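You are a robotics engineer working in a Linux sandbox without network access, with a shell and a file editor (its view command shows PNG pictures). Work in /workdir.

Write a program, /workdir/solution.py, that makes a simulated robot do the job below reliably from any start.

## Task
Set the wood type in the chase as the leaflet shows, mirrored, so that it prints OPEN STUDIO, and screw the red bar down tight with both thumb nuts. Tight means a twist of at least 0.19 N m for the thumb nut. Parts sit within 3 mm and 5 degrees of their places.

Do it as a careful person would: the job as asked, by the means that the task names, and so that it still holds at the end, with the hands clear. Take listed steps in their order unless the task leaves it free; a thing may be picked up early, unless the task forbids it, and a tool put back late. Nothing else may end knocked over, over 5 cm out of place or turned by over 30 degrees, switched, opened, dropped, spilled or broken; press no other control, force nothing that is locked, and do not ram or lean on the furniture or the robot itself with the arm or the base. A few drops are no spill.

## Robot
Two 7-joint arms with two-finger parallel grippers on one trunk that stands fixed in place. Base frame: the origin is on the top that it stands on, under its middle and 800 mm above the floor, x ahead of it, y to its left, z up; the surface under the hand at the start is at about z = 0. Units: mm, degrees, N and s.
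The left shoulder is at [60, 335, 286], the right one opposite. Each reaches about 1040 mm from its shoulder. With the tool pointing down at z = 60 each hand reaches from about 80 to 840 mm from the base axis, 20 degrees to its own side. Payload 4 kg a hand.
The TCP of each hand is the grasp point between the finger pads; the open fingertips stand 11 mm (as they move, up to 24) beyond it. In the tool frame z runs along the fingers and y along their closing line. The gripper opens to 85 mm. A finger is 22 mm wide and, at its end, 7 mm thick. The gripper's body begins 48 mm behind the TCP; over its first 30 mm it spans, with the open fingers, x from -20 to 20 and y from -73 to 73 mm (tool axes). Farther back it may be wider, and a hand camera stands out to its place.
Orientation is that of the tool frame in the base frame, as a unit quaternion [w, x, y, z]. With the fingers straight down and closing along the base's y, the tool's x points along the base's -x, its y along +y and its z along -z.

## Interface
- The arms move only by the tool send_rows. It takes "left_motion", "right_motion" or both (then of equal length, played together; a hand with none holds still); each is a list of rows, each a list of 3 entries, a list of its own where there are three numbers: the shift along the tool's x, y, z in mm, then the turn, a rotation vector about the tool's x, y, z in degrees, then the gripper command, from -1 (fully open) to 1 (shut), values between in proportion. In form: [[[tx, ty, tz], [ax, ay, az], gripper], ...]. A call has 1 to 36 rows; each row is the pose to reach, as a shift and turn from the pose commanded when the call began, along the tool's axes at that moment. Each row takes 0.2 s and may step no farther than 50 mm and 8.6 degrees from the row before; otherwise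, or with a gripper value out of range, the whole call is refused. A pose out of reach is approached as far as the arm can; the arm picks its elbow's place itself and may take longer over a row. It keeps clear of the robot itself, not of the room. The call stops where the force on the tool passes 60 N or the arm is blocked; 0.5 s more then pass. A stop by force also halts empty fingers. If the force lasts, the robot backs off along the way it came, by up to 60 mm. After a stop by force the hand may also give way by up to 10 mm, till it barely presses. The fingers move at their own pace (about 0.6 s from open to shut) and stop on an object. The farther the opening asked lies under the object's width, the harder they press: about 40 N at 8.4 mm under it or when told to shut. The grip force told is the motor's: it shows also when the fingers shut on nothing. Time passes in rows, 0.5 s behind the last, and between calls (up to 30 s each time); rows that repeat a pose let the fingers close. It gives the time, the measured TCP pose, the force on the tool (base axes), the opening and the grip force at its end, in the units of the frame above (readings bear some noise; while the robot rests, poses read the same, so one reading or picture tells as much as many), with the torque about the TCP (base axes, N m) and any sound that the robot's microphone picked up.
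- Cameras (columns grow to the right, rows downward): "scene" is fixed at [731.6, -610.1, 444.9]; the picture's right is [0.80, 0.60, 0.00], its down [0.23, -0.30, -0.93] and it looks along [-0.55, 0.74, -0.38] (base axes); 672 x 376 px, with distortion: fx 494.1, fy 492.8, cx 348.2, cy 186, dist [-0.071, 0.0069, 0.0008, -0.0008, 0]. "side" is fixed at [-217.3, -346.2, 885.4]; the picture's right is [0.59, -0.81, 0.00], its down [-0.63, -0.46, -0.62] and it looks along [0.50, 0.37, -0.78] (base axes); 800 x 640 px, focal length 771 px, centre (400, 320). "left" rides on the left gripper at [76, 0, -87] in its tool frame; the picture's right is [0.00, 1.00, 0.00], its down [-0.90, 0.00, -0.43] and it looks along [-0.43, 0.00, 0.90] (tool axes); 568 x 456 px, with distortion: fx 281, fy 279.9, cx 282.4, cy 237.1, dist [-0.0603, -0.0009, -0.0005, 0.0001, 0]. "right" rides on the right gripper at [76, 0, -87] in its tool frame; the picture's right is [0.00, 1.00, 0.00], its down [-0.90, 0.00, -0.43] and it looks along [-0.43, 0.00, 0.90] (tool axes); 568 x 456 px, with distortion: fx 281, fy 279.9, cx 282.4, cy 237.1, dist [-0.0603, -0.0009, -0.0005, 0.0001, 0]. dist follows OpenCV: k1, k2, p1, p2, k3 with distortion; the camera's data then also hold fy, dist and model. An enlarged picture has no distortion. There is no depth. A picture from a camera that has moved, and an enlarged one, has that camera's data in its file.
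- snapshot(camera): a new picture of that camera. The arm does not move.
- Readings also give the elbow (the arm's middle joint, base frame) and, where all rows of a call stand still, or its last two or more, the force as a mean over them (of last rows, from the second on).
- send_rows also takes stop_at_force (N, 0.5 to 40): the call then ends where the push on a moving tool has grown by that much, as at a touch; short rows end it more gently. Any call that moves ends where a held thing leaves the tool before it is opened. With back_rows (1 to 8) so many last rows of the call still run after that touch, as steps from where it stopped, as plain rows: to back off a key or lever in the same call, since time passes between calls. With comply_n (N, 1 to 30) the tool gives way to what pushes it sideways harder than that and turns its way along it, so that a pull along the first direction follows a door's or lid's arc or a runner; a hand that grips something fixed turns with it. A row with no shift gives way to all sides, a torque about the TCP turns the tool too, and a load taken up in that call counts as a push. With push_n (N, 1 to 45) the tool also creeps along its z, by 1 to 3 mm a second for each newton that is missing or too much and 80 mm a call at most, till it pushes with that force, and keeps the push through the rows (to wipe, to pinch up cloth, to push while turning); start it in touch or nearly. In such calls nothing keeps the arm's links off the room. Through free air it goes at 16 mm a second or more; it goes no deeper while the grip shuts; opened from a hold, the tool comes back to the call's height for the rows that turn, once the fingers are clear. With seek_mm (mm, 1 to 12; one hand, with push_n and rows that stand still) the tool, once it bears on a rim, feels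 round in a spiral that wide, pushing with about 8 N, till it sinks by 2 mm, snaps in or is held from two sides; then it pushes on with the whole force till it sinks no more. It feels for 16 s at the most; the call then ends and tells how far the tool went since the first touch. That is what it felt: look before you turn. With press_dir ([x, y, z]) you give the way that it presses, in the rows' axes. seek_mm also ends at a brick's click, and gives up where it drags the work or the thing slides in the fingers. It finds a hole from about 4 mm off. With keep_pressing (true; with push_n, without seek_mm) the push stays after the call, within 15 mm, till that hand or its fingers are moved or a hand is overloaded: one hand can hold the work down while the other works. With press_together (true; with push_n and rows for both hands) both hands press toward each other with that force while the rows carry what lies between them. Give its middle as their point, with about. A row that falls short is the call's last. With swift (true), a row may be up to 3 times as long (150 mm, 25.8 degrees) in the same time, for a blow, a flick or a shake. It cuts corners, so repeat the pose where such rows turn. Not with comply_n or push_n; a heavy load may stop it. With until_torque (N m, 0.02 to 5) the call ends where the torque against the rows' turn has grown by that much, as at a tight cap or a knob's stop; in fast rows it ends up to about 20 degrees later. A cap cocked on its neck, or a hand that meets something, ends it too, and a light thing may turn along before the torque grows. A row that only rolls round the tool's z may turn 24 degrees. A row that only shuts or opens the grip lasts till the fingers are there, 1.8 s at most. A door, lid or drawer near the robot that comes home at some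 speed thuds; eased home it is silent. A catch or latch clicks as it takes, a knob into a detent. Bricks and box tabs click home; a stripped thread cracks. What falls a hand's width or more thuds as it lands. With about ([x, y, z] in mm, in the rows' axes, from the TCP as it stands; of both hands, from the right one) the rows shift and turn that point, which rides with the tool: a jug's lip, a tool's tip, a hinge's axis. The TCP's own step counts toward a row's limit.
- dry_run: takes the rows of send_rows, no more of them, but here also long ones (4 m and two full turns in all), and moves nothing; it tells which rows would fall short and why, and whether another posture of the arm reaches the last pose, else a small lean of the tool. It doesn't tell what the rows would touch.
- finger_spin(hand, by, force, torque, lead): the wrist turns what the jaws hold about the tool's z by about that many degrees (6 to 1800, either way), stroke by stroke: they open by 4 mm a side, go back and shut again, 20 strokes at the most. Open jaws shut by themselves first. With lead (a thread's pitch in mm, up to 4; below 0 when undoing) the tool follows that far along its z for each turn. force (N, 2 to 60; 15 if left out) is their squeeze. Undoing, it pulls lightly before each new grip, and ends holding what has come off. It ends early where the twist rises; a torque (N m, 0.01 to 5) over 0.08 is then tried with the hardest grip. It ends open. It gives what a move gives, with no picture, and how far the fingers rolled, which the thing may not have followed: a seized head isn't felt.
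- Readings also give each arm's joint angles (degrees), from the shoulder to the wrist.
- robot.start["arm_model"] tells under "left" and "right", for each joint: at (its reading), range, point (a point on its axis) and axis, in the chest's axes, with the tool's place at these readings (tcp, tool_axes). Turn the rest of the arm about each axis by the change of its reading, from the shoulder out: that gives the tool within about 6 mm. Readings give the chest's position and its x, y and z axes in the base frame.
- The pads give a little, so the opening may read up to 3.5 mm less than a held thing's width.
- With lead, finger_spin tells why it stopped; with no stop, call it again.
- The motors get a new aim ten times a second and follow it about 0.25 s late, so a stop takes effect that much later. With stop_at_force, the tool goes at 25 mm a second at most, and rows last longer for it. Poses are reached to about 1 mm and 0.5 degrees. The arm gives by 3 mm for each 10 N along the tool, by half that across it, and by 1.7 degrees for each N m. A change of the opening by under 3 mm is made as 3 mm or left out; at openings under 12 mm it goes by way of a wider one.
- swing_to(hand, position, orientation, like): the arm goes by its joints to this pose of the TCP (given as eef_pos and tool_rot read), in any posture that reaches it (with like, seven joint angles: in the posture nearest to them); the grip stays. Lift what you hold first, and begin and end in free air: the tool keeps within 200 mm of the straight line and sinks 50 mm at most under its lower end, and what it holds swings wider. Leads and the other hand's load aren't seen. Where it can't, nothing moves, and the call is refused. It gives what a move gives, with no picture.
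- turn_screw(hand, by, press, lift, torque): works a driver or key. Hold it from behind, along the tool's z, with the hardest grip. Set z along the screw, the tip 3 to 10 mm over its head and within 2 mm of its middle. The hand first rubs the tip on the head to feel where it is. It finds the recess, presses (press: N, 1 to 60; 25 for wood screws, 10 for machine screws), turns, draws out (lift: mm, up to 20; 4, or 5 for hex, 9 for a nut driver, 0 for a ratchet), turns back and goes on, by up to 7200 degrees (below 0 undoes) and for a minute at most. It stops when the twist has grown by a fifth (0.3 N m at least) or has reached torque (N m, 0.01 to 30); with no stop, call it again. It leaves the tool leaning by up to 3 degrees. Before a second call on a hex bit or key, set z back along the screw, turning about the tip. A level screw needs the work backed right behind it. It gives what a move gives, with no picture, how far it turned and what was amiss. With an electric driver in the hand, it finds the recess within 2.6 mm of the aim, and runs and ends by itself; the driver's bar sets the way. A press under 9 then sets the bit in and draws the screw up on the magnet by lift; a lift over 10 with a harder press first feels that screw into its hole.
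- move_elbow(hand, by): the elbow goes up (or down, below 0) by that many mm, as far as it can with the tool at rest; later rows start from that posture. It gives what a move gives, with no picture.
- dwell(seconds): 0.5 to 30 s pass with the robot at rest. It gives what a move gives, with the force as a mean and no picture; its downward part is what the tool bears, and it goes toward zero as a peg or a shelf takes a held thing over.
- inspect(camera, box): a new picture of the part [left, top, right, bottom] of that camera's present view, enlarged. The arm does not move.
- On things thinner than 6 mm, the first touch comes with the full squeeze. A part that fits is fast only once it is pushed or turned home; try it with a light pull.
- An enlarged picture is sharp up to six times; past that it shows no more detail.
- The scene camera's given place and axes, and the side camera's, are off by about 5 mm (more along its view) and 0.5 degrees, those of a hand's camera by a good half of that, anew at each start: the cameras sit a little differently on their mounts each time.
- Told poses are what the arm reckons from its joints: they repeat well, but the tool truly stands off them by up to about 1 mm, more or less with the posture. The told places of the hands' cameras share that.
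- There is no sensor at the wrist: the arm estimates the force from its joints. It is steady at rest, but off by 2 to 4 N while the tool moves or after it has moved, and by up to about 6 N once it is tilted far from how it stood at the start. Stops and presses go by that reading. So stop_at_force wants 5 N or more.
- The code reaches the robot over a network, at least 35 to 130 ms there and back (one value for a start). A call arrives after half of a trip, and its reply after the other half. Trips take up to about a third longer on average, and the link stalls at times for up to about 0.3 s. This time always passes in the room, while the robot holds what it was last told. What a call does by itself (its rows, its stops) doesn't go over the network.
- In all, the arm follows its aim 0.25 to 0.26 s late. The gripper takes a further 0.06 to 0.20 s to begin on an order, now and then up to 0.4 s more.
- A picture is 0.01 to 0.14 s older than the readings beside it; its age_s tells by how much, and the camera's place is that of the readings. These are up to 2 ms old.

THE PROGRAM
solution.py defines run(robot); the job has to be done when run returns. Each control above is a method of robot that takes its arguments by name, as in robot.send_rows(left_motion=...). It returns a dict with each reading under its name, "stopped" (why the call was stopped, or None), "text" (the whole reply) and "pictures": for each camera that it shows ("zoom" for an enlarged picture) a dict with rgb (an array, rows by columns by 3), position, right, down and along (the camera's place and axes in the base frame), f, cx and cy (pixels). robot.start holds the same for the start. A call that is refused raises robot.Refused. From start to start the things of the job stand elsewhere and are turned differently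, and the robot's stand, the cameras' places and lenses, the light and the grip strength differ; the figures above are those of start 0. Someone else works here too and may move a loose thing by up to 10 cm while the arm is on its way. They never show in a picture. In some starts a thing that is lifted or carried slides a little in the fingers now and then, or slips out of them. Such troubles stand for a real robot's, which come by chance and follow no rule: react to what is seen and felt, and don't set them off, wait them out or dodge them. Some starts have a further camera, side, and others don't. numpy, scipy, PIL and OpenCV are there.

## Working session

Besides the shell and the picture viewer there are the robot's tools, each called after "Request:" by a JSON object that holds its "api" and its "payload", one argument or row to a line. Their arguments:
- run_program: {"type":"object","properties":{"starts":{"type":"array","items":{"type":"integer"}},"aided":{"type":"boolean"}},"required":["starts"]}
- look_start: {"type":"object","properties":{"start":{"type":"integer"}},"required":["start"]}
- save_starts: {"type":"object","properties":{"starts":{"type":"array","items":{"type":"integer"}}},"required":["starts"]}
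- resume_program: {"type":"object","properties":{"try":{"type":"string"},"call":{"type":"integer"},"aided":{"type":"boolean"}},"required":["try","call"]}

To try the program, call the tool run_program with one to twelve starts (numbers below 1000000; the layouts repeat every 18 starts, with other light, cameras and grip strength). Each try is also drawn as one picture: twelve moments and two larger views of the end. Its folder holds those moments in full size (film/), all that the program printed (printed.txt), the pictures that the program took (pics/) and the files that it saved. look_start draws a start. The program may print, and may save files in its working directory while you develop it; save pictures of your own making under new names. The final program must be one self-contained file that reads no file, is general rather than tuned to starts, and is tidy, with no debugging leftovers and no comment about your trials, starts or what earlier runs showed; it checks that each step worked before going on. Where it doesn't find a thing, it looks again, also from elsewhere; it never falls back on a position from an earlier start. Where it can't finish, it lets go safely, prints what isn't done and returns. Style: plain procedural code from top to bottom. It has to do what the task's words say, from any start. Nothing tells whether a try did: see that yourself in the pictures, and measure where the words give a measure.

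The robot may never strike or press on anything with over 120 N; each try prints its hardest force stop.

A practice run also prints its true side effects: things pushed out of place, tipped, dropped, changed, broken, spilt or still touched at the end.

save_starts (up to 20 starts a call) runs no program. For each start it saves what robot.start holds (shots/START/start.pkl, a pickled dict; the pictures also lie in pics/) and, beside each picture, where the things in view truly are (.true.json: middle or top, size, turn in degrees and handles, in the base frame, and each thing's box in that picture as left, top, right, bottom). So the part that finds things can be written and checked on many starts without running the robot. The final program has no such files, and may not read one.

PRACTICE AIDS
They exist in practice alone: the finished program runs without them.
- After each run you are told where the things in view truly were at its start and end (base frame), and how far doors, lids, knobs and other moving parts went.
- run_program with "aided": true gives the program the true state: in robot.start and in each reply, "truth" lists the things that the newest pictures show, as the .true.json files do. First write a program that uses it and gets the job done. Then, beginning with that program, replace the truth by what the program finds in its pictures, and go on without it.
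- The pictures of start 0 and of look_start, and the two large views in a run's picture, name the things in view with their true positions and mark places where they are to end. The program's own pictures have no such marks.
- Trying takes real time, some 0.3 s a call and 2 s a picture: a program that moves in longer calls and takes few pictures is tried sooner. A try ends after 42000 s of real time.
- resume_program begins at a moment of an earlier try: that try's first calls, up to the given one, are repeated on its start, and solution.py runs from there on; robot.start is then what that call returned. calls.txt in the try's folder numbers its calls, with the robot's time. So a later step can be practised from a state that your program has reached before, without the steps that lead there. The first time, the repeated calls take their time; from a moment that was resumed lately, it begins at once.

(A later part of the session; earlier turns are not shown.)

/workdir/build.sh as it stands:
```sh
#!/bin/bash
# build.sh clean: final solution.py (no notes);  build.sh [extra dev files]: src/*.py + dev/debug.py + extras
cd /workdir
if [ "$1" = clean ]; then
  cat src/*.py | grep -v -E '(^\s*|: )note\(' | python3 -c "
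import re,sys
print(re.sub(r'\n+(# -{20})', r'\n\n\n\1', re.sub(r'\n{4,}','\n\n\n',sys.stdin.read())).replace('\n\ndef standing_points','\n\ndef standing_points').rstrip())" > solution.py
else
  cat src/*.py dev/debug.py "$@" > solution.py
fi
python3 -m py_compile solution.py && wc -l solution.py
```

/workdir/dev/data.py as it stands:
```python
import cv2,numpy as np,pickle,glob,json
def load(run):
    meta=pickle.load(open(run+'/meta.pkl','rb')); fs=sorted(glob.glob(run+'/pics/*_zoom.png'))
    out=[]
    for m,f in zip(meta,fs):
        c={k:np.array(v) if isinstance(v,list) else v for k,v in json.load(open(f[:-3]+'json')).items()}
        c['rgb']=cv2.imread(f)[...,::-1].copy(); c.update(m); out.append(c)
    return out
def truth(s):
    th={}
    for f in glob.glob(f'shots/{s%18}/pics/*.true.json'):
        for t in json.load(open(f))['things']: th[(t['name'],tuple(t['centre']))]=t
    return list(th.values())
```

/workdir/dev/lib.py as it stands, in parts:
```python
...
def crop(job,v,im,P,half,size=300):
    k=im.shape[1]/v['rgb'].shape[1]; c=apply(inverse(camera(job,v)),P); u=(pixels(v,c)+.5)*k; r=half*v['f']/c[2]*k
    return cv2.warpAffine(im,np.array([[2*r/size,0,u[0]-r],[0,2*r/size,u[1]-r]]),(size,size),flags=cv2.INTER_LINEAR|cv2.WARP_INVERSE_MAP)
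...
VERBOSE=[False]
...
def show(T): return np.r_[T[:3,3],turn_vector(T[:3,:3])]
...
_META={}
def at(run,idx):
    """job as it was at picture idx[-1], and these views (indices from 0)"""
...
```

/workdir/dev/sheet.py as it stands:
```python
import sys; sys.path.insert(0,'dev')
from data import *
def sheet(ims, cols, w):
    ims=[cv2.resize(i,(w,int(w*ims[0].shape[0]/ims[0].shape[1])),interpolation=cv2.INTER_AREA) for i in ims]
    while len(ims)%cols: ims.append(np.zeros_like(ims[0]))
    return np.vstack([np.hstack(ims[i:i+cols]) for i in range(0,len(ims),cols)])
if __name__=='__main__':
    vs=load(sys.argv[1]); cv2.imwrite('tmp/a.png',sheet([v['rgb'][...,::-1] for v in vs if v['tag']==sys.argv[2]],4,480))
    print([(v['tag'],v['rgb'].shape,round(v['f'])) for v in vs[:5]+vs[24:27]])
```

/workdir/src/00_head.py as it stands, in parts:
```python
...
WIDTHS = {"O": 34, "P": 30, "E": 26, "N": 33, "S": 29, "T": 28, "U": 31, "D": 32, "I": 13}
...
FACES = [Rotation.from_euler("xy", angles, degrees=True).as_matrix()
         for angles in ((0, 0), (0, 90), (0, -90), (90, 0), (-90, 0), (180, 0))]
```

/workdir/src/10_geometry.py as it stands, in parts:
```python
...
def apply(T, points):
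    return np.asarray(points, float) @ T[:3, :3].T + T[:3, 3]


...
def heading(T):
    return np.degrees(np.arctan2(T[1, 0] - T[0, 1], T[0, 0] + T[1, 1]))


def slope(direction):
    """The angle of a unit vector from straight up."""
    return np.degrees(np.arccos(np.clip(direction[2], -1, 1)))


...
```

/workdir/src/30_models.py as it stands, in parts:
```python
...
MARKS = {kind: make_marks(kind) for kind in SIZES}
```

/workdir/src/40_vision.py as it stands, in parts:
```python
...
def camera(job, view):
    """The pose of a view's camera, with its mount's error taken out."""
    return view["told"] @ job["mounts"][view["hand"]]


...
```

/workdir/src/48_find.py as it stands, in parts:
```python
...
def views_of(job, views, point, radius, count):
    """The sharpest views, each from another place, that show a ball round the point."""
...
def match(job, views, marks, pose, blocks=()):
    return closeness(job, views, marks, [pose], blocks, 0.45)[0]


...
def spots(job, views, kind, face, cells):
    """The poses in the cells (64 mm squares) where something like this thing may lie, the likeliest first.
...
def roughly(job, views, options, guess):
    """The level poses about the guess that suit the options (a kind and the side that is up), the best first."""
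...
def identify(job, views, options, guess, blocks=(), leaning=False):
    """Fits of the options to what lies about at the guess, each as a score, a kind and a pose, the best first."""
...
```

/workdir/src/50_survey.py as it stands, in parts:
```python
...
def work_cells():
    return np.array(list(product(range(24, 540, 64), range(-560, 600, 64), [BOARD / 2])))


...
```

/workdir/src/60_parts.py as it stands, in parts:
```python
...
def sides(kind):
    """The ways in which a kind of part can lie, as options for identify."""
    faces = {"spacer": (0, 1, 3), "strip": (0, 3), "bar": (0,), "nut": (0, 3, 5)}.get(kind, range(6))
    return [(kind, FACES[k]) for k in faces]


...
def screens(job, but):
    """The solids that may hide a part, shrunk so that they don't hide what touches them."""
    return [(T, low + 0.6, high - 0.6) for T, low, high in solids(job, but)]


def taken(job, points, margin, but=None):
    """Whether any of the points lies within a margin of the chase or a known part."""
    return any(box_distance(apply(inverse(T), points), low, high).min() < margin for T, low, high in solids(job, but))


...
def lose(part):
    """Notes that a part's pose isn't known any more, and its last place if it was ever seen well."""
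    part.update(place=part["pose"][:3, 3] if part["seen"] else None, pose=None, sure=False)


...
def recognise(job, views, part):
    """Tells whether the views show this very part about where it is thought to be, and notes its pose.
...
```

View /workdir/tmp/ev_a.png

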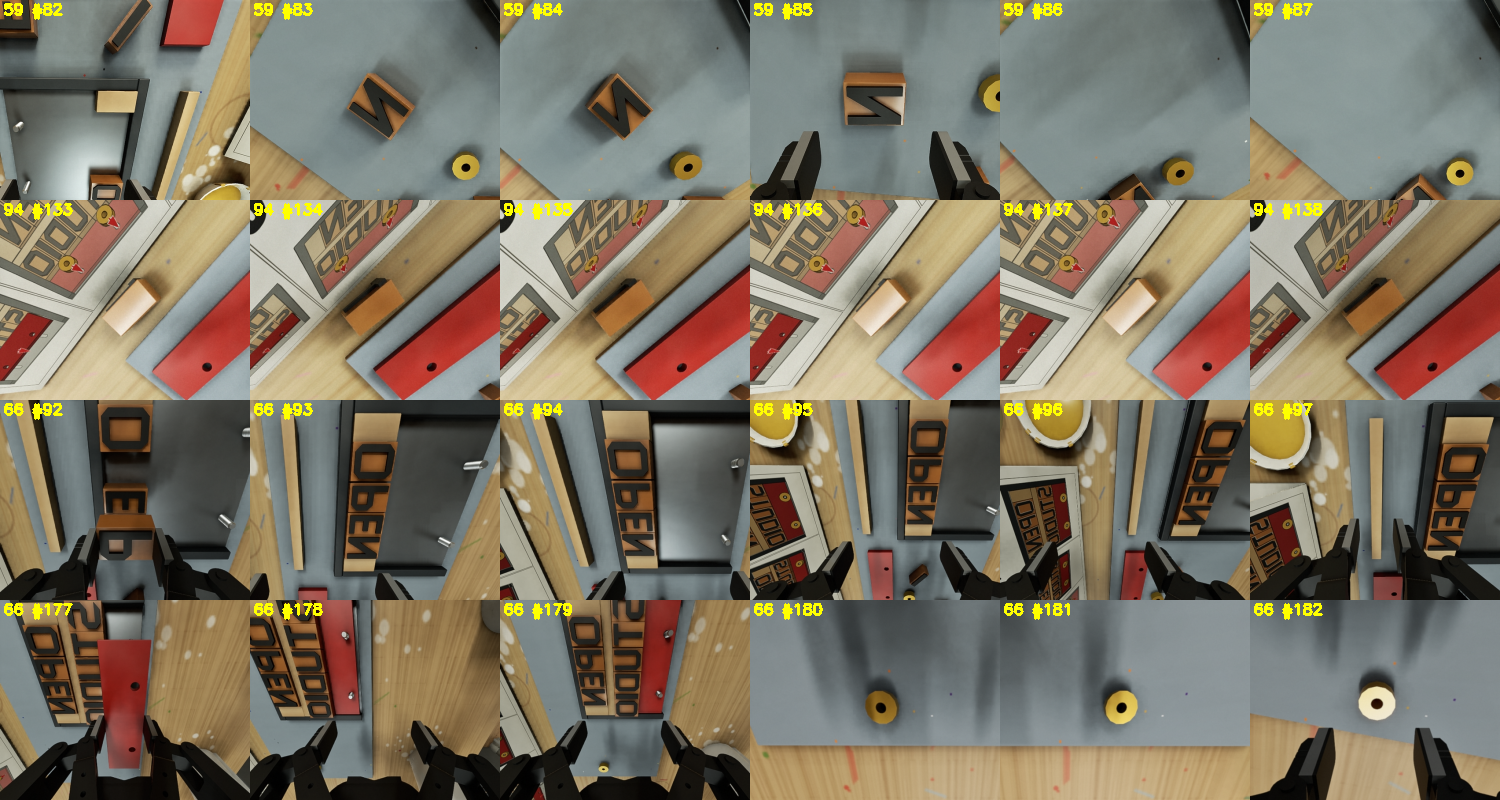

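View /workdir/tmp/ev_b.png

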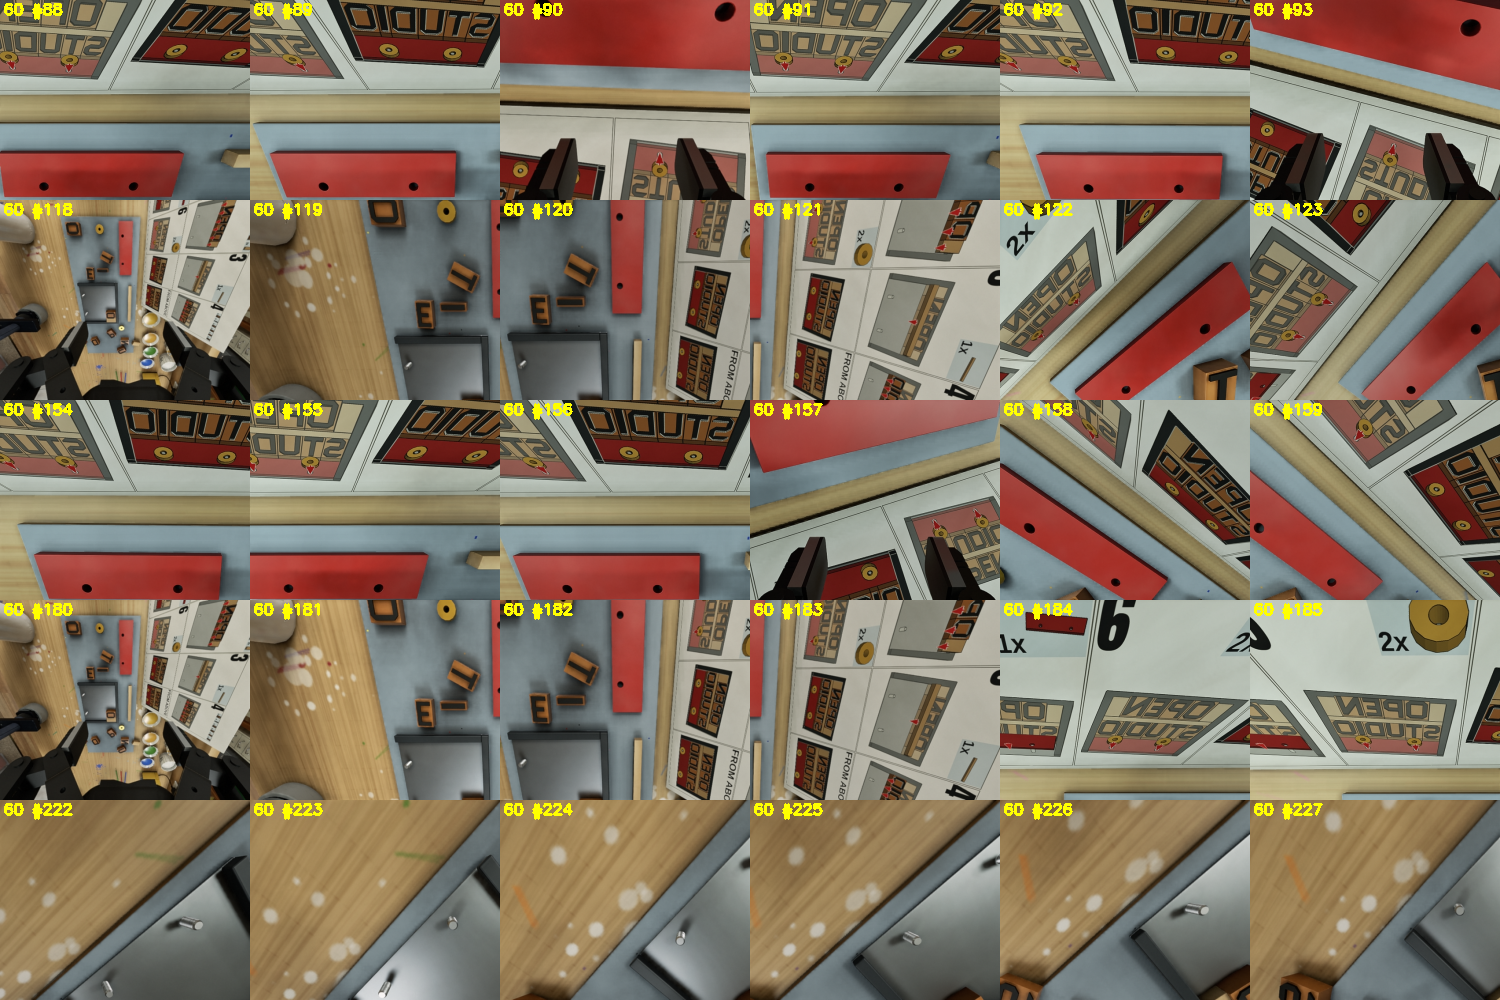

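View /workdir/tmp/ev_c.png

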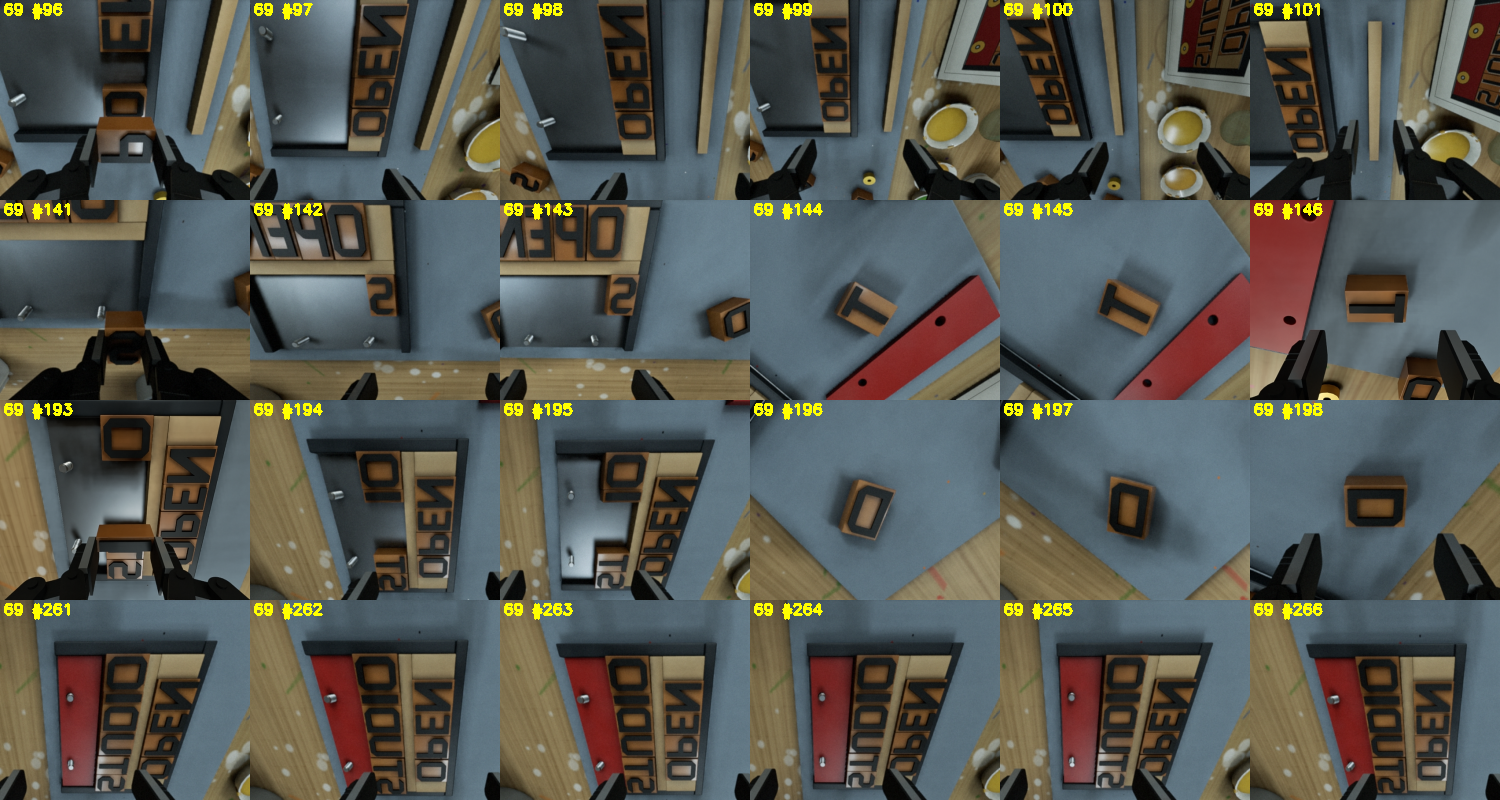

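```bash
cd /workdir; grep -h "recognise spacer as spacer" runs/03[01]_start*/log.txt runs/029_start*/log.txt | awk '{print $7}' | sort -n | tr '\n' ' '; echo; grep -h "recognise" runs/03[01]_start*/log.txt runs/029_start*/log.txt | awk '$7>0.67 && $7<0.84{print $4,$6,$7}' | sort | tr '\n' ';'; ./build.sh
```

```text
0.02 0.51 0.59 0.85 0.87 0.87 0.87 0.87 0.87 0.88 0.88 0.88 0.88 0.88 0.88 0.89 0.89 0.89 0.89 0.89 0.9 0.9 0.9 0.9 0.9 0.9 0.9 0.9 0.91 0.91 0.91 0.91 0.91 0.91 0.91 0.92 0.92 0.92 0.92 0.92 0.92 0.93 0.93 0.93 0.93 0.94 0.95 
D D 0.83;D D 0.83;I I 0.71;I I 0.81;I I 0.81;I I 0.82;I I 0.82;I I 0.82;I I 0.82;I I 0.83;I I 0.83;I I 0.83;I I 0.83;I I 0.83;I I 0.83;I I 0.83;I I 0.83;I I 0.83;I I 0.83;I I 0.83;S S 0.83;T D 0.68;T T 0.78;T T 0.79;T T 0.79;T T 0.8;T T 0.81;T T 0.83;T T 0.83;U U 0.71;U U 0.72;nut nut 0.75;strip strip 0.74;1985 solution.py
```

Request:
{"api": "run_program", "payload": {
  "starts": [60,69,94],
  "aided": true
}}

```text
start 60: the program ran to its end; ended at 2261 s after 1271 calls; force stops 0; side effects: none; picture: runs/034_start60/film.png
truly, at the start (base frame, mm): blank spacer middle [474.0, -179.0, 14.0], turned -114.0 degrees; letter o block middle [265.0, 262.0, 21.0], turned -69.0 degrees; letter p block middle [348.0, -107.0, 21.0], turned -146.0 degrees; letter e block middle [283.0, 184.0, 21.0], turned 178.0 degrees; letter n block middle [415.0, -160.0, 21.0], turned -90.0 degrees; blank spacer middle [250.0, -277.0, 12.0], turned -66.0 degrees; letter s block middle [190.0, -167.0, 17.0], turned -64.0 degrees; letter t block middle [350.0, 239.0, 21.0], turned -118.0 degrees; letter u block middle [398.0, -222.0, 21.0], turned -60.0 degrees; letter d block middle [262.0, -157.0, 21.0], turned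 19.0 degrees; letter i block middle [331.0, 196.0, 21.0], turned -90.0 degrees; letter o block middle [247.0, 324.0, 21.0], turned -90.0 degrees; spacing strip middle [435.0, 50.0, 17.0], turned -90.0 degrees; red foot bar middle [417.0, 262.0, 14.0], turned -90.0 degrees; thumb nut middle [331.0, 324.0, 16.0], turned -90.0 degrees; thumb nut middle [399.0, -75.0, 16.0], turned 83.0 degrees
truly, at the end (base frame, mm): blank spacer middle [354.0, 124.0, 20.0], turned -90.0 degrees; letter o block middle [354.0, 4.0, 24.0], turned -90.0 degrees; letter p block middle [354.0, 37.0, 24.0], turned -90.0 degrees; letter e block middle [354.0, 66.0, 24.0], turned -90.0 degrees; letter n block middle [354.0, 96.0, 24.0], turned -90.0 degrees; blank spacer middle [353.0, -24.0, 20.0], turned -90.0 degrees; letter s block middle [298.0, -20.0, 24.0], turned -90.0 degrees; letter t block middle [298.0, 8.0, 24.0], turned -90.0 degrees; letter u block middle [299.0, 40.0, 24.0], turned -91.0 degrees; letter d block middle [299.0, 72.0, 24.0], turned -90.0 degrees; letter i block middle [299.0, 94.0, 24.0], turned -90.0 degrees; letter o block middle [299.0, 118.0, 24.0], turned -90.0 degrees; spacing strip middle [326.0, 50.0, 20.0], turned -90.0 degrees; red foot bar middle [253.0, 50.0, 16.0], turned -90.0 degrees; thumb nut middle [242.0, 94.0, 27.0], turned -108.0 degrees; thumb nut middle [242.0, 6.0, 27.0], turned 86.0 degrees
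The type is set and both nuts are tight.

start 69: the program ran to its end; ended at 2105 s after 1179 calls; force stops 0; side effects: none; picture: runs/034_start69/film.png
truly, at the start (base frame, mm): blank spacer middle [354.0, 3.0, 17.0], turned 145.0 degrees; letter o block middle [171.0, 376.0, 21.0], turned 20.0 degrees; letter p block middle [268.0, 15.0, 21.0], turned 138.0 degrees; letter e block middle [202.0, 280.0, 21.0], turned 108.0 degrees; letter n block middle [413.0, -111.0, 21.0], turned -28.0 degrees; blank spacer middle [141.0, -153.0, 14.0], turned 115.0 degrees; letter s block middle [125.0, 15.0, 12.0], turned -121.0 degrees; letter t block middle [299.0, 363.0, 21.0], turned 109.0 degrees; letter u block middle [349.0, -119.0, 21.0], turned 59.0 degrees; letter d block middle [219.0, -61.0, 21.0], turned -59.0 degrees; letter i block middle [421.0, 496.0, 12.0], turned -142.0 degrees; letter o block middle [228.0, 443.0, 21.0], turned 10.0 degrees; spacing strip middle [385.0, 150.0, 17.0], turned -90.0 degrees; red foot bar middle [367.0, 362.0, 14.0], turned -90.0 degrees; thumb nut middle [304.0, 514.0, 7.0], turned -16.0 degrees; thumb nut middle [362.0, -56.0, 16.0], turned 104.0 degrees
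truly, at the end (base frame, mm): blank spacer middle [303.0, 76.0, 20.0], turned 90.0 degrees; letter o block middle [303.0, 104.0, 24.0], turned -90.0 degrees; letter p block middle [302.0, 139.0, 24.0], turned -90.0 degrees; letter e block middle [303.0, 167.0, 24.0], turned -90.0 degrees; letter n block middle [302.0, 196.0, 24.0], turned -90.0 degrees; blank spacer middle [302.0, 224.0, 20.0], turned -90.0 degrees; letter s block middle [247.0, 80.0, 24.0], turned -90.0 degrees; letter t block middle [247.0, 108.0, 24.0], turned -90.0 degrees; letter u block middle [247.0, 139.0, 24.0], turned -90.0 degrees; letter d block middle [247.0, 172.0, 24.0], turned -90.0 degrees; letter i block middle [247.0, 194.0, 24.0], turned -90.0 degrees; letter o block middle [247.0, 218.0, 24.0], turned -90.0 degrees; spacing strip middle [275.0, 150.0, 20.0], turned -90.0 degrees; red foot bar middle [202.0, 150.0, 16.0], turned -90.0 degrees; thumb nut middle [191.0, 194.0, 27.0], turned -28.0 degrees; thumb nut middle [191.0, 106.0, 27.0], turned 105.0 degrees
The type is set and both nuts are tight.

start 94: the program ran to its end; ended at 994 s after 755 calls; force stops 0; side effects: none; picture: runs/034_start94/film.png
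truly, at the start (base frame, mm): blank spacer middle [350.0, -251.0, 17.0], turned -89.0 degrees; letter o block middle [209.0, 150.0, 21.0], turned 44.0 degrees; letter p block middle [411.0, -212.0, 21.0], turned -153.0 degrees; letter e block middle [305.0, 224.0, 21.0], turned -94.0 degrees; letter n block middle [475.0, -289.0, 18.0], turned 4.0 degrees; blank spacer middle [194.0, -344.0, 14.0], turned 131.0 degrees; letter s block middle [298.0, -427.0, 12.0], turned -153.0 degrees; letter t block middle [490.0, 213.0, 14.0], turned -9.0 degrees; letter u block middle [407.0, -321.0, 21.0], turned -112.0 degrees; letter d block middle [201.0, -210.0, 20.0], turned -69.0 degrees; letter i block middle [321.0, 179.0, 21.0], turned 89.0 degrees; letter o block middle [215.0, 239.0, 21.0], turned 11.0 degrees; spacing strip middle [435.0, -50.0, 17.0], turned -90.0 degrees; red foot bar middle [417.0, 162.0, 14.0], turned -90.0 degrees; thumb nut middle [321.0, 336.0, 7.0], turned -145.0 degrees; thumb nut middle [333.0, -312.0, 16.0], turned 138.0 degrees
truly, at the end (base frame, mm): blank spacer middle [352.0, -124.0, 20.0], turned -90.0 degrees; letter o block middle [352.0, -95.0, 24.0], turned 90.0 degrees; letter p block middle [411.0, -212.0, 21.0], turned -153.0 degrees; letter e block middle [305.0, 224.0, 21.0], turned -94.0 degrees; letter n block middle [475.0, -289.0, 18.0], turned 4.0 degrees; blank spacer middle [352.0, 24.0, 20.0], turned 90.0 degrees; letter s block middle [298.0, -427.0, 12.0], turned -153.0 degrees; letter t block middle [490.0, 213.0, 14.0], turned -9.0 degrees; letter u block middle [407.0, -321.0, 21.0], turned -112.0 degrees; letter d block middle [201.0, -210.0, 20.0], turned -69.0 degrees; letter i block middle [321.0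, 179.0, 21.0], turned 89.0 degrees; letter o block middle [215.0, 239.0, 21.0], turned 11.0 degrees; spacing strip middle [435.0, -50.0, 17.0], turned -90.0 degrees; red foot bar middle [417.0, 162.0, 14.0], turned -90.0 degrees; thumb nut middle [321.0, 336.0, 7.0], turned -145.0 degrees; thumb nut middle [333.0, -312.0, 16.0], turned 138.0 degrees
Not done: N, E, P, strip, S, T, O, I, D, U, bar, nut, nut
```

```bash
cd /workdir; grep -n "N step 1 " runs/034_start94/log.txt; awk '/N step 1 /{f=1} f' runs/034_start94/log.txt | cut -c1-190 | head -40; echo ...; tail -8 runs/034_start94/log.txt | cut -c1-190
```

```text
70:[369 #83] N step 1 [ 397.81 -591.94   21.  ]
[369 #83] N step 1 [ 397.81 -591.94   21.  ]
[374 #85]    recheck N 2 [0.21 0.16] [-0.28 -0.12  0.08  0.06 -0.68  0.04]
[374 #85]    recognise N as N 0.52 0.2 [ 12.44   3.4   -2.93  10.92 -10.06  81.16] 76
[374 #85] N step 2 None
[374 #85]    clue N [ 457.66 -284.68   36.63]
[380 #87]    recheck N 2 [0.53 0.48] [-0.61  0.05 -0.43  0.21  0.04  0.04]
[380 #87]    recheck T 2 [0.46 0.53] [-0.16 -3.72 -4.6   0.3   0.79 -0.58]
[380 #87]    recognise N as I 0.57 0.52 [ -4.38  -8.86  11.02 -66.67  56.33  87.5 ] 0
[380 #87]    clue N [576.25  89.87  22.84]
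[390 #89]    recheck N 2 [0.15 0.15] [-0.07 -0.16 -0.06  0.16  0.07 -0.19]
[390 #89]    recognise N as N 0.57 0.15 [ 14.     4.09  11.17 152.2   -8.13 -11.78] 82
[390 #89]    clue N [551.15   3.02  29.67]
[396 #91]    recheck N 2 [0.42 0.54] [ 2.63 -3.08 -2.73 -1.13  1.25 -0.22]
[396 #91]    recognise N as N 0.42 0.42 [0. 0. 0. 0. 0. 0.] 71
[433 #139]    refound [0.21 0.6  0.   0.   0.   0.11]
[433 #139]    recheck strip 4 [0.87 0.82] [-0.07  0.39 -0.5   2.1  -0.02 -0.12]
[433 #139]    recheck T 4 [0.56 0.58] [-0.24 -2.29  1.81  0.12  0.15 -0.32]
[433 #139]    recheck D 4 [0.75 0.68] [-0.14  0.23 -0.08 -0.62  0.25 -0.08]
[433 #139]    recheck nut 4 [0.64 0.61] [ 0.21  0.79  0.37  0.05 -0.07  0.01]
[433 #139]    found N 0.64 [556.4  -30.1   26.07] 64
[433 #139] N step 6 [556.4  -30.1   26.07]
[470 #141]    recheck N 2 [0.52 0.5 ] [ 0.6   0.77  0.15 -0.42  0.03 -0.15]
[470 #141]    recognise N as N 0.57 0.51 [ -6.49  -3.71  -1.22   7.43   7.03 -92.22] 73
[470 #141] N step 7 None
[470 #141]    clue N [351.29 -98.11  48.67]
[474 #143]    chase [-0.52  0.07 -0.9  -0.01]
[474 #143]    recheck N 2 [0.43 0.38] [-0.03 -0.2   0.64  0.19  0.42 -0.48]
[474 #143]    recheck P 2 [0.68 0.64] [ 0.79  0.49  0.26  0.09  0.22 -0.27]
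[474 #143]    recognise N as U 0.57 0.42 [  4.26  -8.99   2.45 -77.03 -72.79 -64.59] 17
[474 #143]    clue N [566.24  61.31  20.92]
[480 #145]    recheck N 2 [0.37 0.39] [ 4.8  -0.05  0.27 -0.24  0.14  0.37]
[480 #145]    recognise N as N 0.61 0.38 [  2.76   0.05   2.21  -4.59  16.13 168.  ] 74
[520 #193]    refound [ 0.8  -0.48  0.    0.    0.    0.02]
[520 #193]    recheck O 4 [0.75 0.71] [ 0.05  0.15 -0.15  0.02 -0.54 -0.03]
[520 #193]    recheck T 4 [0.49 0.44] [-0.37 -0.49  0.39 -0.09 -0.95 -0.  ]
[520 #193]    recheck D 4 [0.71 0.67] [-0.06 -0.45 -0.92  0.09 -0.29  0.04]
[520 #193]    found N 0.71 [ 385.25 -561.03   16.5 ] 90
[520 #193] N step 11 [ 385.25 -561.03   16.5 ]
[558 #195]    recheck N 2 [0.2 0.3] [ 0.02  3.39  1.58 -1.24 -0.51 -0.06]
[558 #195]    recognise N as U 0.44 0.19 [ -7.59  -3.43 -10.48 126.71   1.25 126.71] 0
...
[953 #446]    recheck O 4 [0.77 0.72] [ 0.27 -0.09  0.42  0.01 -0.09 -0.59]
[953 #446]    recheck P 4 [0.76 0.75] [-0.89 -0.51 -0.94  0.09 -0.38 -0.05]
[953 #446]    recheck T 4 [0.48 0.48] [ 0.53 -1.35  2.44 -0.75 -0.43 -0.13]
[953 #446]    recheck D 4 [0.73 0.68] [ 0.   -0.06 -0.42 -0.09  0.09 -0.17]
[953 #446]    found N 0.67 [ 394.92 -569.55   21.  ] 90
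[953 #446] N step 32 [ 394.92 -569.55   21.  ]
[990 #448]    recheck N 2 [0.23 0.16] [-0.06 -0.96 -0.49 -0.88 -0.21 -0.01]
[990 #448]    recognise N as N 0.35 0.22 [-4.77  7.95 12.34  1.24  1.24 89.99] 90
```

```bash
cd /workdir && grep -E "found|recognise spacer|spacer step|clue|reach spacer|gripped" runs/034_start60/log.txt | cut -c1-130 | awk '/N step/{exit} {print}' | grep -E "spacer|gripped" | head -60
```

```text
[121 #57]    found spacer 0.78 [ 249.77 -276.46   11.89] 30
[121 #57]    found spacer 0.73 [476.39 180.89   8.71] 18
[121 #57] spacer step 1 [476.39 180.89   8.71]
[156 #59]    recognise spacer as spacer 0.75 0.46 [   1.12  -11.87   -2.92  -27.56   -0.17 -177.59] 0
[167 #60]    reach spacer right 0.66 [0.74 3.95] 50.0
[182 #60]    gripped 42.0 0.0 [0.3, 0.6, -1.8]
[185 #60] spacer step 2 [479.29 173.72   8.  ]
[198 #62]    recognise spacer as spacer 0.76 0.76 [0. 0. 0. 0. 0. 0.] 0
[204 #63]    reach spacer left 0.78 [ 1.07 -5.87] 50.0
[217 #63]    gripped 42.0 0.0 [-0.1, 0.8, 0.4]
[220 #63] spacer step 3 [479.9  168.25   8.  ]
[223 #65]    recognise spacer as spacer 0.77 0.59 [   2.36    3.21    5.4    23.11    8.13 -178.19] 16
[235 #66]    reach spacer right 0.62 [-0.4  -2.41] 58.0
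[248 #66]    gripped 42.0 0.0 [-0.1, -0.7, -0.4]
[252 #66] spacer step 4 [477.14 162.63  13.4 ]
[265 #68]    recognise spacer as spacer 0.78 0.78 [0. 0. 0. 0. 0. 0.] 15
[274 #69]    reach spacer left 0.82 [-0.94 -5.  ] 50.0
[288 #69]    gripped 42.0 0.0 [-0.1, -0.7, -0.4]
[291 #69] spacer step 5 [476.77 157.48  12.68]
[294 #71]    recognise spacer as spacer 0.8 0.69 [  1.67  -8.65   2.45  18.9  -12.14   2.13] 14
[306 #72]    reach spacer right 0.66 [ 0.54 -0.75] 50.0
[319 #72]    gripped 42.0 0.0 [-0.2, 0.2, -0.8]
[322 #72] spacer step 6 [479.19 149.32   8.  ]
[333 #74]    recognise spacer as spacer 0.75 0.75 [0. 0. 0. 0. 0. 0.] 0
[339 #75]    reach spacer left 0.62 [2.01 1.04] 50.0
[352 #75]    gripped 42.0 0.0 [0.6, 0.6, -1.2]
[355 #75] spacer step 7 [480.75 150.16   8.  ]
[358 #77]    recognise spacer as spacer 0.77 0.56 [-3.12 -4.76  4.7  -4.32 15.7  -0.03] 16
[373 #78]    reach spacer right 0.63 [-0.01  4.7 ] 58.0
[382 #78]    gripped 42.0 0.0 [-1.9, -0.5, 1.1]
[385 #78] spacer step 8 [477.62 150.1   12.7 ]
[396 #80]    recognise spacer as spacer 0.78 0.78 [0. 0. 0. 0. 0. 0.] 15
[414 #81]    reach spacer right 0.55 [ 0.39 -1.48] 50.0
[428 #81]    gripped 42.0 0.0 [-0.5, 1.3, -0.3]
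[466 #109] spacer step 9 [477.77 148.99  12.59]
[479 #111]    recognise spacer as spacer 0.78 0.78 [0. 0. 0. 0. 0. 0.] 15
[493 #112]    reach spacer left 0.46 [-3.   -5.07] 50.0
[493 #112] spacer step 10 [477.34 148.96  12.61]
[501 #114]    recognise spacer as spacer 0.77 0.77 [0. 0. 0. 0. 0. 0.] 15
[520 #115]    reach spacer right 0.62 [-3.19  0.65] 50.0
[533 #115]    gripped 42.0 0.0 [0.3, 0.3, 1.1]
[536 #115] spacer step 11 [474.31 149.68  12.73]
[547 #117]    recognise spacer as spacer 0.78 0.4 [  5.42 -12.29  -1.51   3.62 -14.04   3.03] 0
[551 #118]    reach spacer left 0.61 [ 3.83 -5.56] 50.0
[564 #118]    gripped 42.0 0.0 [0.2, 1.3, -0.3]
[568 #118] spacer step 12 [482.19 133.51   8.  ]
[571 #120]    recognise spacer as spacer 0.71 0.42 [ 13.32 -18.69  10.78 -18.46  87.48 -15.32] 89
[571 #120] spacer step 13 [495.54 116.8   11.  ]
[597 #122]    recognise spacer as spacer 0.71 0.58 [ -5.15 -14.86 -15.99   8.11 -74.41   2.98] 17
[609 #123]    reach spacer right 0.54 [-2.87 -3.3 ] 50.0
[622 #123]    gripped 42.0 0.0 [-2.0, 1.8, 0.0]
[625 #123] spacer step 14 [477.35  97.94  16.15]
[636 #125]    recognise spacer as spacer 0.59 0.46 [   3.26   -1.29    3.21   99.93  -23.22 -138.47] 56
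[636 #125] spacer step 15 None
[672 #157]    found spacer 0.66 [432.88  43.91  28.39] 85
[672 #157] spacer step 16 [432.88  43.91  28.39]
[697 #159]    recognise spacer as spacer 0.62 0.51 [  -0.16    4.26    6.84 -161.35   55.83   29.1 ] 75
[697 #159] spacer step 17 [ 249.77 -276.46   11.89]
[710 #161]    recognise spacer as spacer 0.9 0.89 [-0.18  0.01 -0.13 -0.48 -4.09  0.17] 35
[726 #162]    reach spacer right 0.77 [0.   3.38] 58.0
```

```bash
cd /workdir; grep -E "found|calibrate|^\S+ \S+ chase" runs/034_start94/log.txt | head -24 | cut -c1-110; grep -E "found N|clue N" runs/034_start94/log.txt | cut -c1-80 | awk '{$1="";$2="";print}' | tr '\n' ';'; cat > dev/t_t.py <<'E'
exec(open('/workdir/dev/lib.py').read())
run='/workdir/runs/034_start94'
job,views=at(run,list(range(48))+[85,86]); P=np.array([475,-289,18.])
vs=views_of(job,views[:48],P,25,6)+views[48:]
cv2.imwrite('/workdir/tmp/a.png',np.vstack([np.hstack([crop(job,v,v['rgb'][...,::-1].copy(),P,60,280) for v in vs[k:k+4]]) for k in (0,4)]))
print([ (camera(job,v)[:3,3].round(),round(v['f'])) for v in vs])
E
python3 dev/t_t.py
```

```text
[127 #59] calibrate right 9 [-0.02  1.71 -0.77 -0.09  0.05  0.01] 0.09
[127 #59] calibrate left 12 [ 1.22  0.55 -1.44 -0.24 -0.18  0.13] 0.09
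[127 #59] calibrate right 9 [0.01 2.13 1.45 0.04 0.06 0.03] 0.07
[127 #59] calibrate left 12 [ 1.35  0.46 -1.88 -0.27 -0.21  0.16] 0.11
[127 #59] chase [303.65 -51.28  12.     0.     0.    -0.14]
[127 #59]    found strip 0.89 [433.73 -49.61  17.  ] 0
[127 #59]    found bar 0.87 [416.09 162.42  13.5 ] 0
[127 #59]    found nut 0.87 [319.68 335.55   6.5 ] 0
[127 #59]    found O 0.84 [214.12 239.25  20.5 ] 0
[127 #59]    found spacer 0.84 [ 348.79 -251.67   17.  ] 0
[127 #59]    found E 0.82 [304.16 224.32  20.5 ] 0
[127 #59]    found nut 0.82 [ 332.72 -312.48   15.5 ] 0
[127 #59]    found I 0.79 [320.28 179.41  20.5 ] 0
[127 #59]    found spacer 0.78 [ 193.68 -343.88   12.29] 15
[127 #59]    found S 0.78 [ 297.88 -426.67   11.5 ] 0
[127 #59]    found O 0.78 [208.05 150.42  20.5 ] 0
[127 #59]    found U 0.74 [ 406.05 -321.22   20.5 ] 0
[127 #59]    found P 0.73 [ 409.54 -211.58   20.5 ] 0
[127 #59]    found D 0.7 [ 200.18 -210.91   19.65] 23
[127 #59]    found T 0.69 [ 478.04 -286.34   14.  ] 90
[127 #59]    found N 0.66 [ 397.81 -591.94   21.  ] 90
[433 #139]    refound [0.21 0.6  0.   0.   0.   0.11]
[433 #139]    found N 0.64 [556.4  -30.1   26.07] 64
[520 #193]    refound [ 0.8  -0.48  0.    0.    0.    0.02]
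  found N 0.66 [ 397.81 -591.94 21. ] 90;  clue N [ 457.66 -284.68 36.63];  clue N [576.25 89.87 22.84];  clue N [551.15 3.02 29.67];  found N 0.64 [556.4 -30.1 26.07] 64;  clue N [351.29 -98.11 48.67];  clue N [566.24 61.31 20.92];  found N 0.71 [ 385.25 -561.03 16.5 ] 90;  clue N [ 383.36 -599.84 20.55];  clue N [569.13 -24.09 18.92];  found N 0.61 [ 395.62 -594.54 21. ] 90;  clue N [351.96 -97.16 40.51];  clue N [550.45 -9.97 28.16];  clue N [ 462.51 -289.1 27.88];  clue N [ 382.88 -557.03 24.73];  found N 0.6 [580.83 -7.43 16.5 ] 90;  clue N [554.81 -28.75 29.44];  clue N [350.45 -96.59 39.6 ];  clue N [580.72 -35.31 20.35];  found N 0.72 [ 385.73 -591.31 16.5 ] 90;  found N 0.65 [347.44 -94.88 39.83] 102;  found N 0.67 [ 394.92 -569.55 21. ] 90;[(array([ 450., -282.,  436.]), 587), (array([ 330., -164.,  437.]), 587), (array([ 379., -403.,  436.]), 238), (array([ 377., -201.,  438.]), 238), (array([401., -42., 437.]), 238), (array([381., 197., 436.]), 238), (array([ 508., -306.,  216.]), 450), (array([ 436., -238.,  218.]), 454)]
```

View /workdir/tmp/a.png

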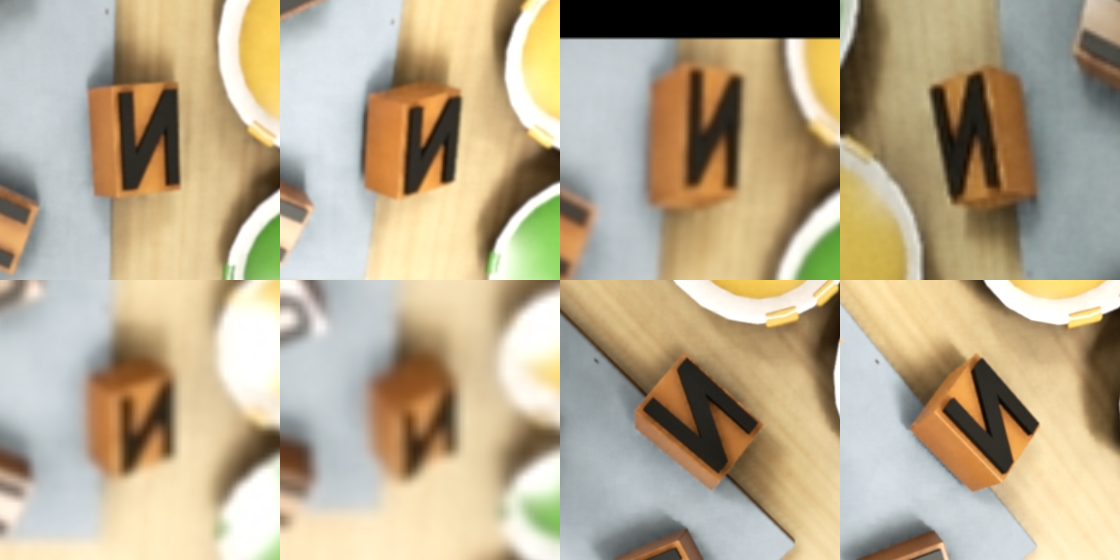

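```bash
cd /workdir && cat > dev/t_t.py <<'E'
exec(open('/workdir/dev/lib.py').read())
VERBOSE[0]=True
run='/workdir/runs/034_start94'
job,views=at(run,list(range(48))+[83,84,85,86]); T=[p for p in job['parts'] if p['kind']=='T'][0]; N=[p for p in job['parts'] if p['kind']=='N'][0]
g=T['pose']; lose(N); T['pose']=None; oth=screens(job,None)
def top(f,n=3): return [(round(s,2),k,p[:3,3].round(),round(slope(p[:3,2]))) for s,k,p in f[:n]]
for name,vs in (('survey',views[:48]),('close',views[50:])):
    t=time.time(); print(name,'N only',top(identify(job,vs,[('N',FACES[0])],g,oth,True)),round(time.time()-t,1))
    t=time.time(); print(name,'all',top(identify(job,vs,list(product(WIDTHS,FACES[:1])),g,oth,True)),round(time.time()-t,1))
    print([ (k,round(heading(p))) for k,p in roughly(job,views_of(job,vs,g[:3,3],25,5),list(product(WIDTHS,FACES[:1])),g)[:14]])
for k in 'NU':
    sp=spots(job,views[:48],k,FACES[0],work_cells()); sp=[s for s in sp if not taken(job,s[None,:3,3],2)]; print(k,[(i,s[:3,3].round()) for i,s in enumerate(sp) if norm(s[:2,3]-(478,-289))<25][:3])
T['pose']=g; print(recognise(job,views[50:],T), N['pose'] is not None and show(N['pose']))
E
python3 dev/t_t.py
```

```text
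survey N only [(np.float32(0.67), 'N', array([ 474., -290.,   13.]), 31), (np.float32(0.67), 'N', array([ 474., -289.,   14.]), 27), (np.float32(0.67), 'N', array([ 474., -289.,   14.]), 27)] 0.5
survey all [(np.float32(0.67), 'N', array([ 474., -289.,   14.]), 27), (np.float32(0.61), 'I', array([ 473., -292.,   16.]), 34), (np.float32(0.6), 'I', array([ 465., -290.,   19.]), 26)] 0.8
[('T', -170), ('T', 10), ('I', -30), ('I', 150), ('N', 0), ('I', -170), ('I', 10), ('U', -170), ('U', 0), ('N', -170), ('T', 170), ('E', 180), ('E', 10), ('P', 0)]
close N only [(np.float32(0.85), 'N', array([ 473., -290.,   16.]), 31), (np.float32(0.85), 'N', array([ 473., -290.,   16.]), 29), (np.float32(0.85), 'N', array([ 473., -290.,   16.]), 29)] 0.2
close all [(np.float32(0.85), 'N', array([ 473., -290.,   16.]), 30), (np.float32(0.84), 'N', array([ 473., -290.,   16.]), 29), (np.float32(0.67), 'I', array([ 463., -291.,   22.]), 32)] 0.5
[('T', -170), ('N', 180), ('N', 0), ('I', 10), ('I', 150), ('T', 10), ('I', -170), ('U', -170), ('U', 10), ('I', -30), ('P', 10), ('T', 170), ('E', -170), ('E', 10)]
N [(1, array([ 476., -292.,   16.])), (19, array([ 500., -284.,   16.]))]
U [(1, array([ 472., -292.,   16.])), (8, array([ 464., -272.,   16.])), (20, array([ 496., -288.,   16.]))]
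   recognise T as N 0.84 0.39 [ -1.84  -3.44  -5.6  -91.27  -1.26 154.41] 29
False [ 472.78 -290.27   15.84  -43.8    -1.8  -170.44]
```

```bash
cd /workdir && cat > dev/t_spacer.py <<'E'
exec(open('/workdir/dev/lib.py').read())
import re
M=MARKS['spacer']; sub=[M[(M[:,15]>0)|(np.abs(M[:,3+k])<.5)] for k in (0,1,2)]
runs=sorted(glob.glob('/workdir/runs/03[014]_start*')+glob.glob('/workdir/runs/029_start*'))[int(sys.argv[1])::2]
for run in runs:
    out=[]
    for n,sc in re.findall(r'#(\d+)\]\s+recognise spacer as spacer ([\d.]+)',open(run+'/log.txt').read()):
        n=int(n)
        if float(sc)<.68: continue
        job,views=at(run,[n-2,n-1]); eye=np.mean([apply(v['tool'],(55,0,95)) for v in views],0)
        part=min((p for p in job['parts'] if p['kind']=='spacer' and p['pose'] is not None),key=lambda p:norm(p['pose'][:3,3]-eye)); oth=screens(job,part)
        f=identify(job,views,sides('spacer'),part['pose'],oth,True)+[(match(job,views,M,part['pose'],oth),'',part['pose'])]; s,_,pose=max(f,key=lambda x:x[0])
        out.append('%.2f/%.2f'%(s,min(match(job,views,m,pose,oth) for m in sub)))
    print(run[-11:],*out,flush=True); _META.clear()
E
(python3 dev/t_spacer.py 0 & python3 dev/t_spacer.py 1; wait) 2>&1 | sort
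```

```text
029_start43 0.88/0.88 0.92/0.91 0.87/0.85
029_start45 0.86/0.86 0.88/0.85
029_start46 0.92/0.91 0.92/0.92
029_start47 0.94/0.93 0.90/0.89
029_start48 0.93/0.90 0.91/0.90
029_start49 0.93/0.88 0.89/0.87
030_start51 0.91/0.88 0.91/0.91 0.89/0.81 0.91/0.89
030_start52 0.90/0.89 0.88/0.88 0.88/0.86
030_start53 0.91/0.87 0.91/0.86 0.90/0.88
030_start54 0.88/0.86 0.89/0.88
030_start58 0.91/0.88 0.89/0.83 0.84/0.82 0.90/0.89
030_start68 0.95/0.93 0.90/0.86
031_start56 0.92/0.92 0.87/0.85
031_start57 0.93/0.91 0.88/0.87
031_start62 0.87/0.84 0.89/0.87
031_start72 0.90/0.89 0.87/0.86
031_start76 0.92/0.90 0.88/0.85 0.92/0.90
031_start86 0.93/0.92 0.88/0.86
034_start60 0.78/0.47 0.77/0.45 0.80/0.48 0.77/0.45 0.76/0.47 0.75/0.44 0.77/0.45 0.75/0.45 0.77/0.47 0.77/0.45 0.79/0.47 0.71/0.52 0.71/0.48 0.89/0.87 0.90/0.90
034_start69 0.88/0.87 0.89/0.88
034_start94 0.91/0.88 0.85/0.82 0.90/0.87
```

```bash
cd /workdir && awk '/ bar step 1 /{f=1} / nut step 1 /{f=0} f' runs/034_start69/log.txt | cut -c1-150 | head -30; grep -h -c " bar step" runs/03[014]_start*/log.txt runs/029_start*/log.txt | tr '\n' ' '; python3 - <<'E'
import glob,cv2,numpy as np
fs=sorted(glob.glob('/workdir/runs/033_start69/pics/*_zoom.png'),key=lambda f:int(f.split('/')[-1].split('_')[0]))
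ks=[*range(246,262,1),295,296,297,298,299,300,301,302]; t=[]
for k in ks:
    im=cv2.resize(cv2.imread(fs[k]),(250,200),interpolation=cv2.INTER_AREA); cv2.putText(im,'#%d'%k,(3,14),0,.5,(0,255,255),2); t.append(im)
cv2.imwrite('/workdir/tmp/b.png',np.vstack([np.hstack(t[i:i+6]) for i in range(0,24,6)]))
E
```

```text
[1120 #157] bar step 1 [368.21 362.22  13.5 ]
[1125 #159]    recheck O 2 [0.71 0.71] [-1.67  0.62  0.52 -0.31  0.43 -0.22]
[1125 #159]    recognise bar as bar 0.92 0.86 [-0.66  0.37  1.11  0.    0.   -0.05] 0
[1125 #159]    plan bar staged 0.0 2
[1132 #160]    reach bar left 0.9 [0.04 0.18] 62.0
[1144 #160]    gripped 46.0 46.0 [-1.8, 0.3, 1.3]
[1146 #160]   send left stopped in row 5 (left hand): the held thing left the tool; the commanded p [] F [-2.6, -0.2, 0.4] off 0.7 0.1
[1146 #160]    SLIPPED bar [368.57 362.17  59.16]
[1149 #160] O step 5 None
[1170 #180]    refound [ 0.26 -0.51  0.    0.    0.   -0.23]
[1170 #180]    found bar 0.89 [368.12 362.07  13.5 ] 0
[1170 #180] O step 6 [248.27 218.3   23.5 ]
[1186 #182]    chase [-0.05  0.17  0.83 -0.01]
[1186 #182]    recheck I 2 [0.76 0.73] [-0.05 -0.14  0.15 -0.03  0.08 -0.32]
[1186 #182] I step 4 [248.11 194.88  23.5 ]
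[1190 #184]    chase [0.25 0.17 0.88 0.07]
[1190 #184] bar step 2 [368.12 362.07  13.5 ]
[1196 #186]    recheck O 2 [0.72 0.71] [-0.03  0.44  1.12 -0.41 -0.02 -0.2 ]
[1196 #186]    recognise bar as bar 0.92 0.84 [-0.11 -0.45  1.42 -0.    0.    0.19] 0
[1196 #186]    plan bar staged 0.0 2
[1204 #187]    reach bar left 0.91 [-0.3  -0.21] 62.0
[1217 #187]    gripped 46.0 46.0 [-1.3, 1.1, 0.9]
[1223 #188]    load [0.48 0.45 0.32 0.17] [ 0.33  0.56 -0.12  0.    0.07  0.05]
[1230 #188]    landing bar [  33.94 -210.56    2.2     0.      0.    -89.9 ]
[1236 #188] O step 7 [248.23 218.52  23.5 ]
[1240 #190]    chase [ 0.05 -0.05  0.8  -0.01]
[1240 #190] bar step 3 [290.2  -59.9   13.69]
[1245 #192]    recognise bar as bar 0.9 0.88 [ 0.2   0.07  1.12  0.    0.   -0.04] 0
[1245 #192]    plan bar final 0.0 1
[1256 #193]    reach bar right 0.95 [-1.25  0.08] 62.0
4 3 3 0 2 3 3 3 3 3 2 3 3 7 0 3 2 3 3 2 3 
```

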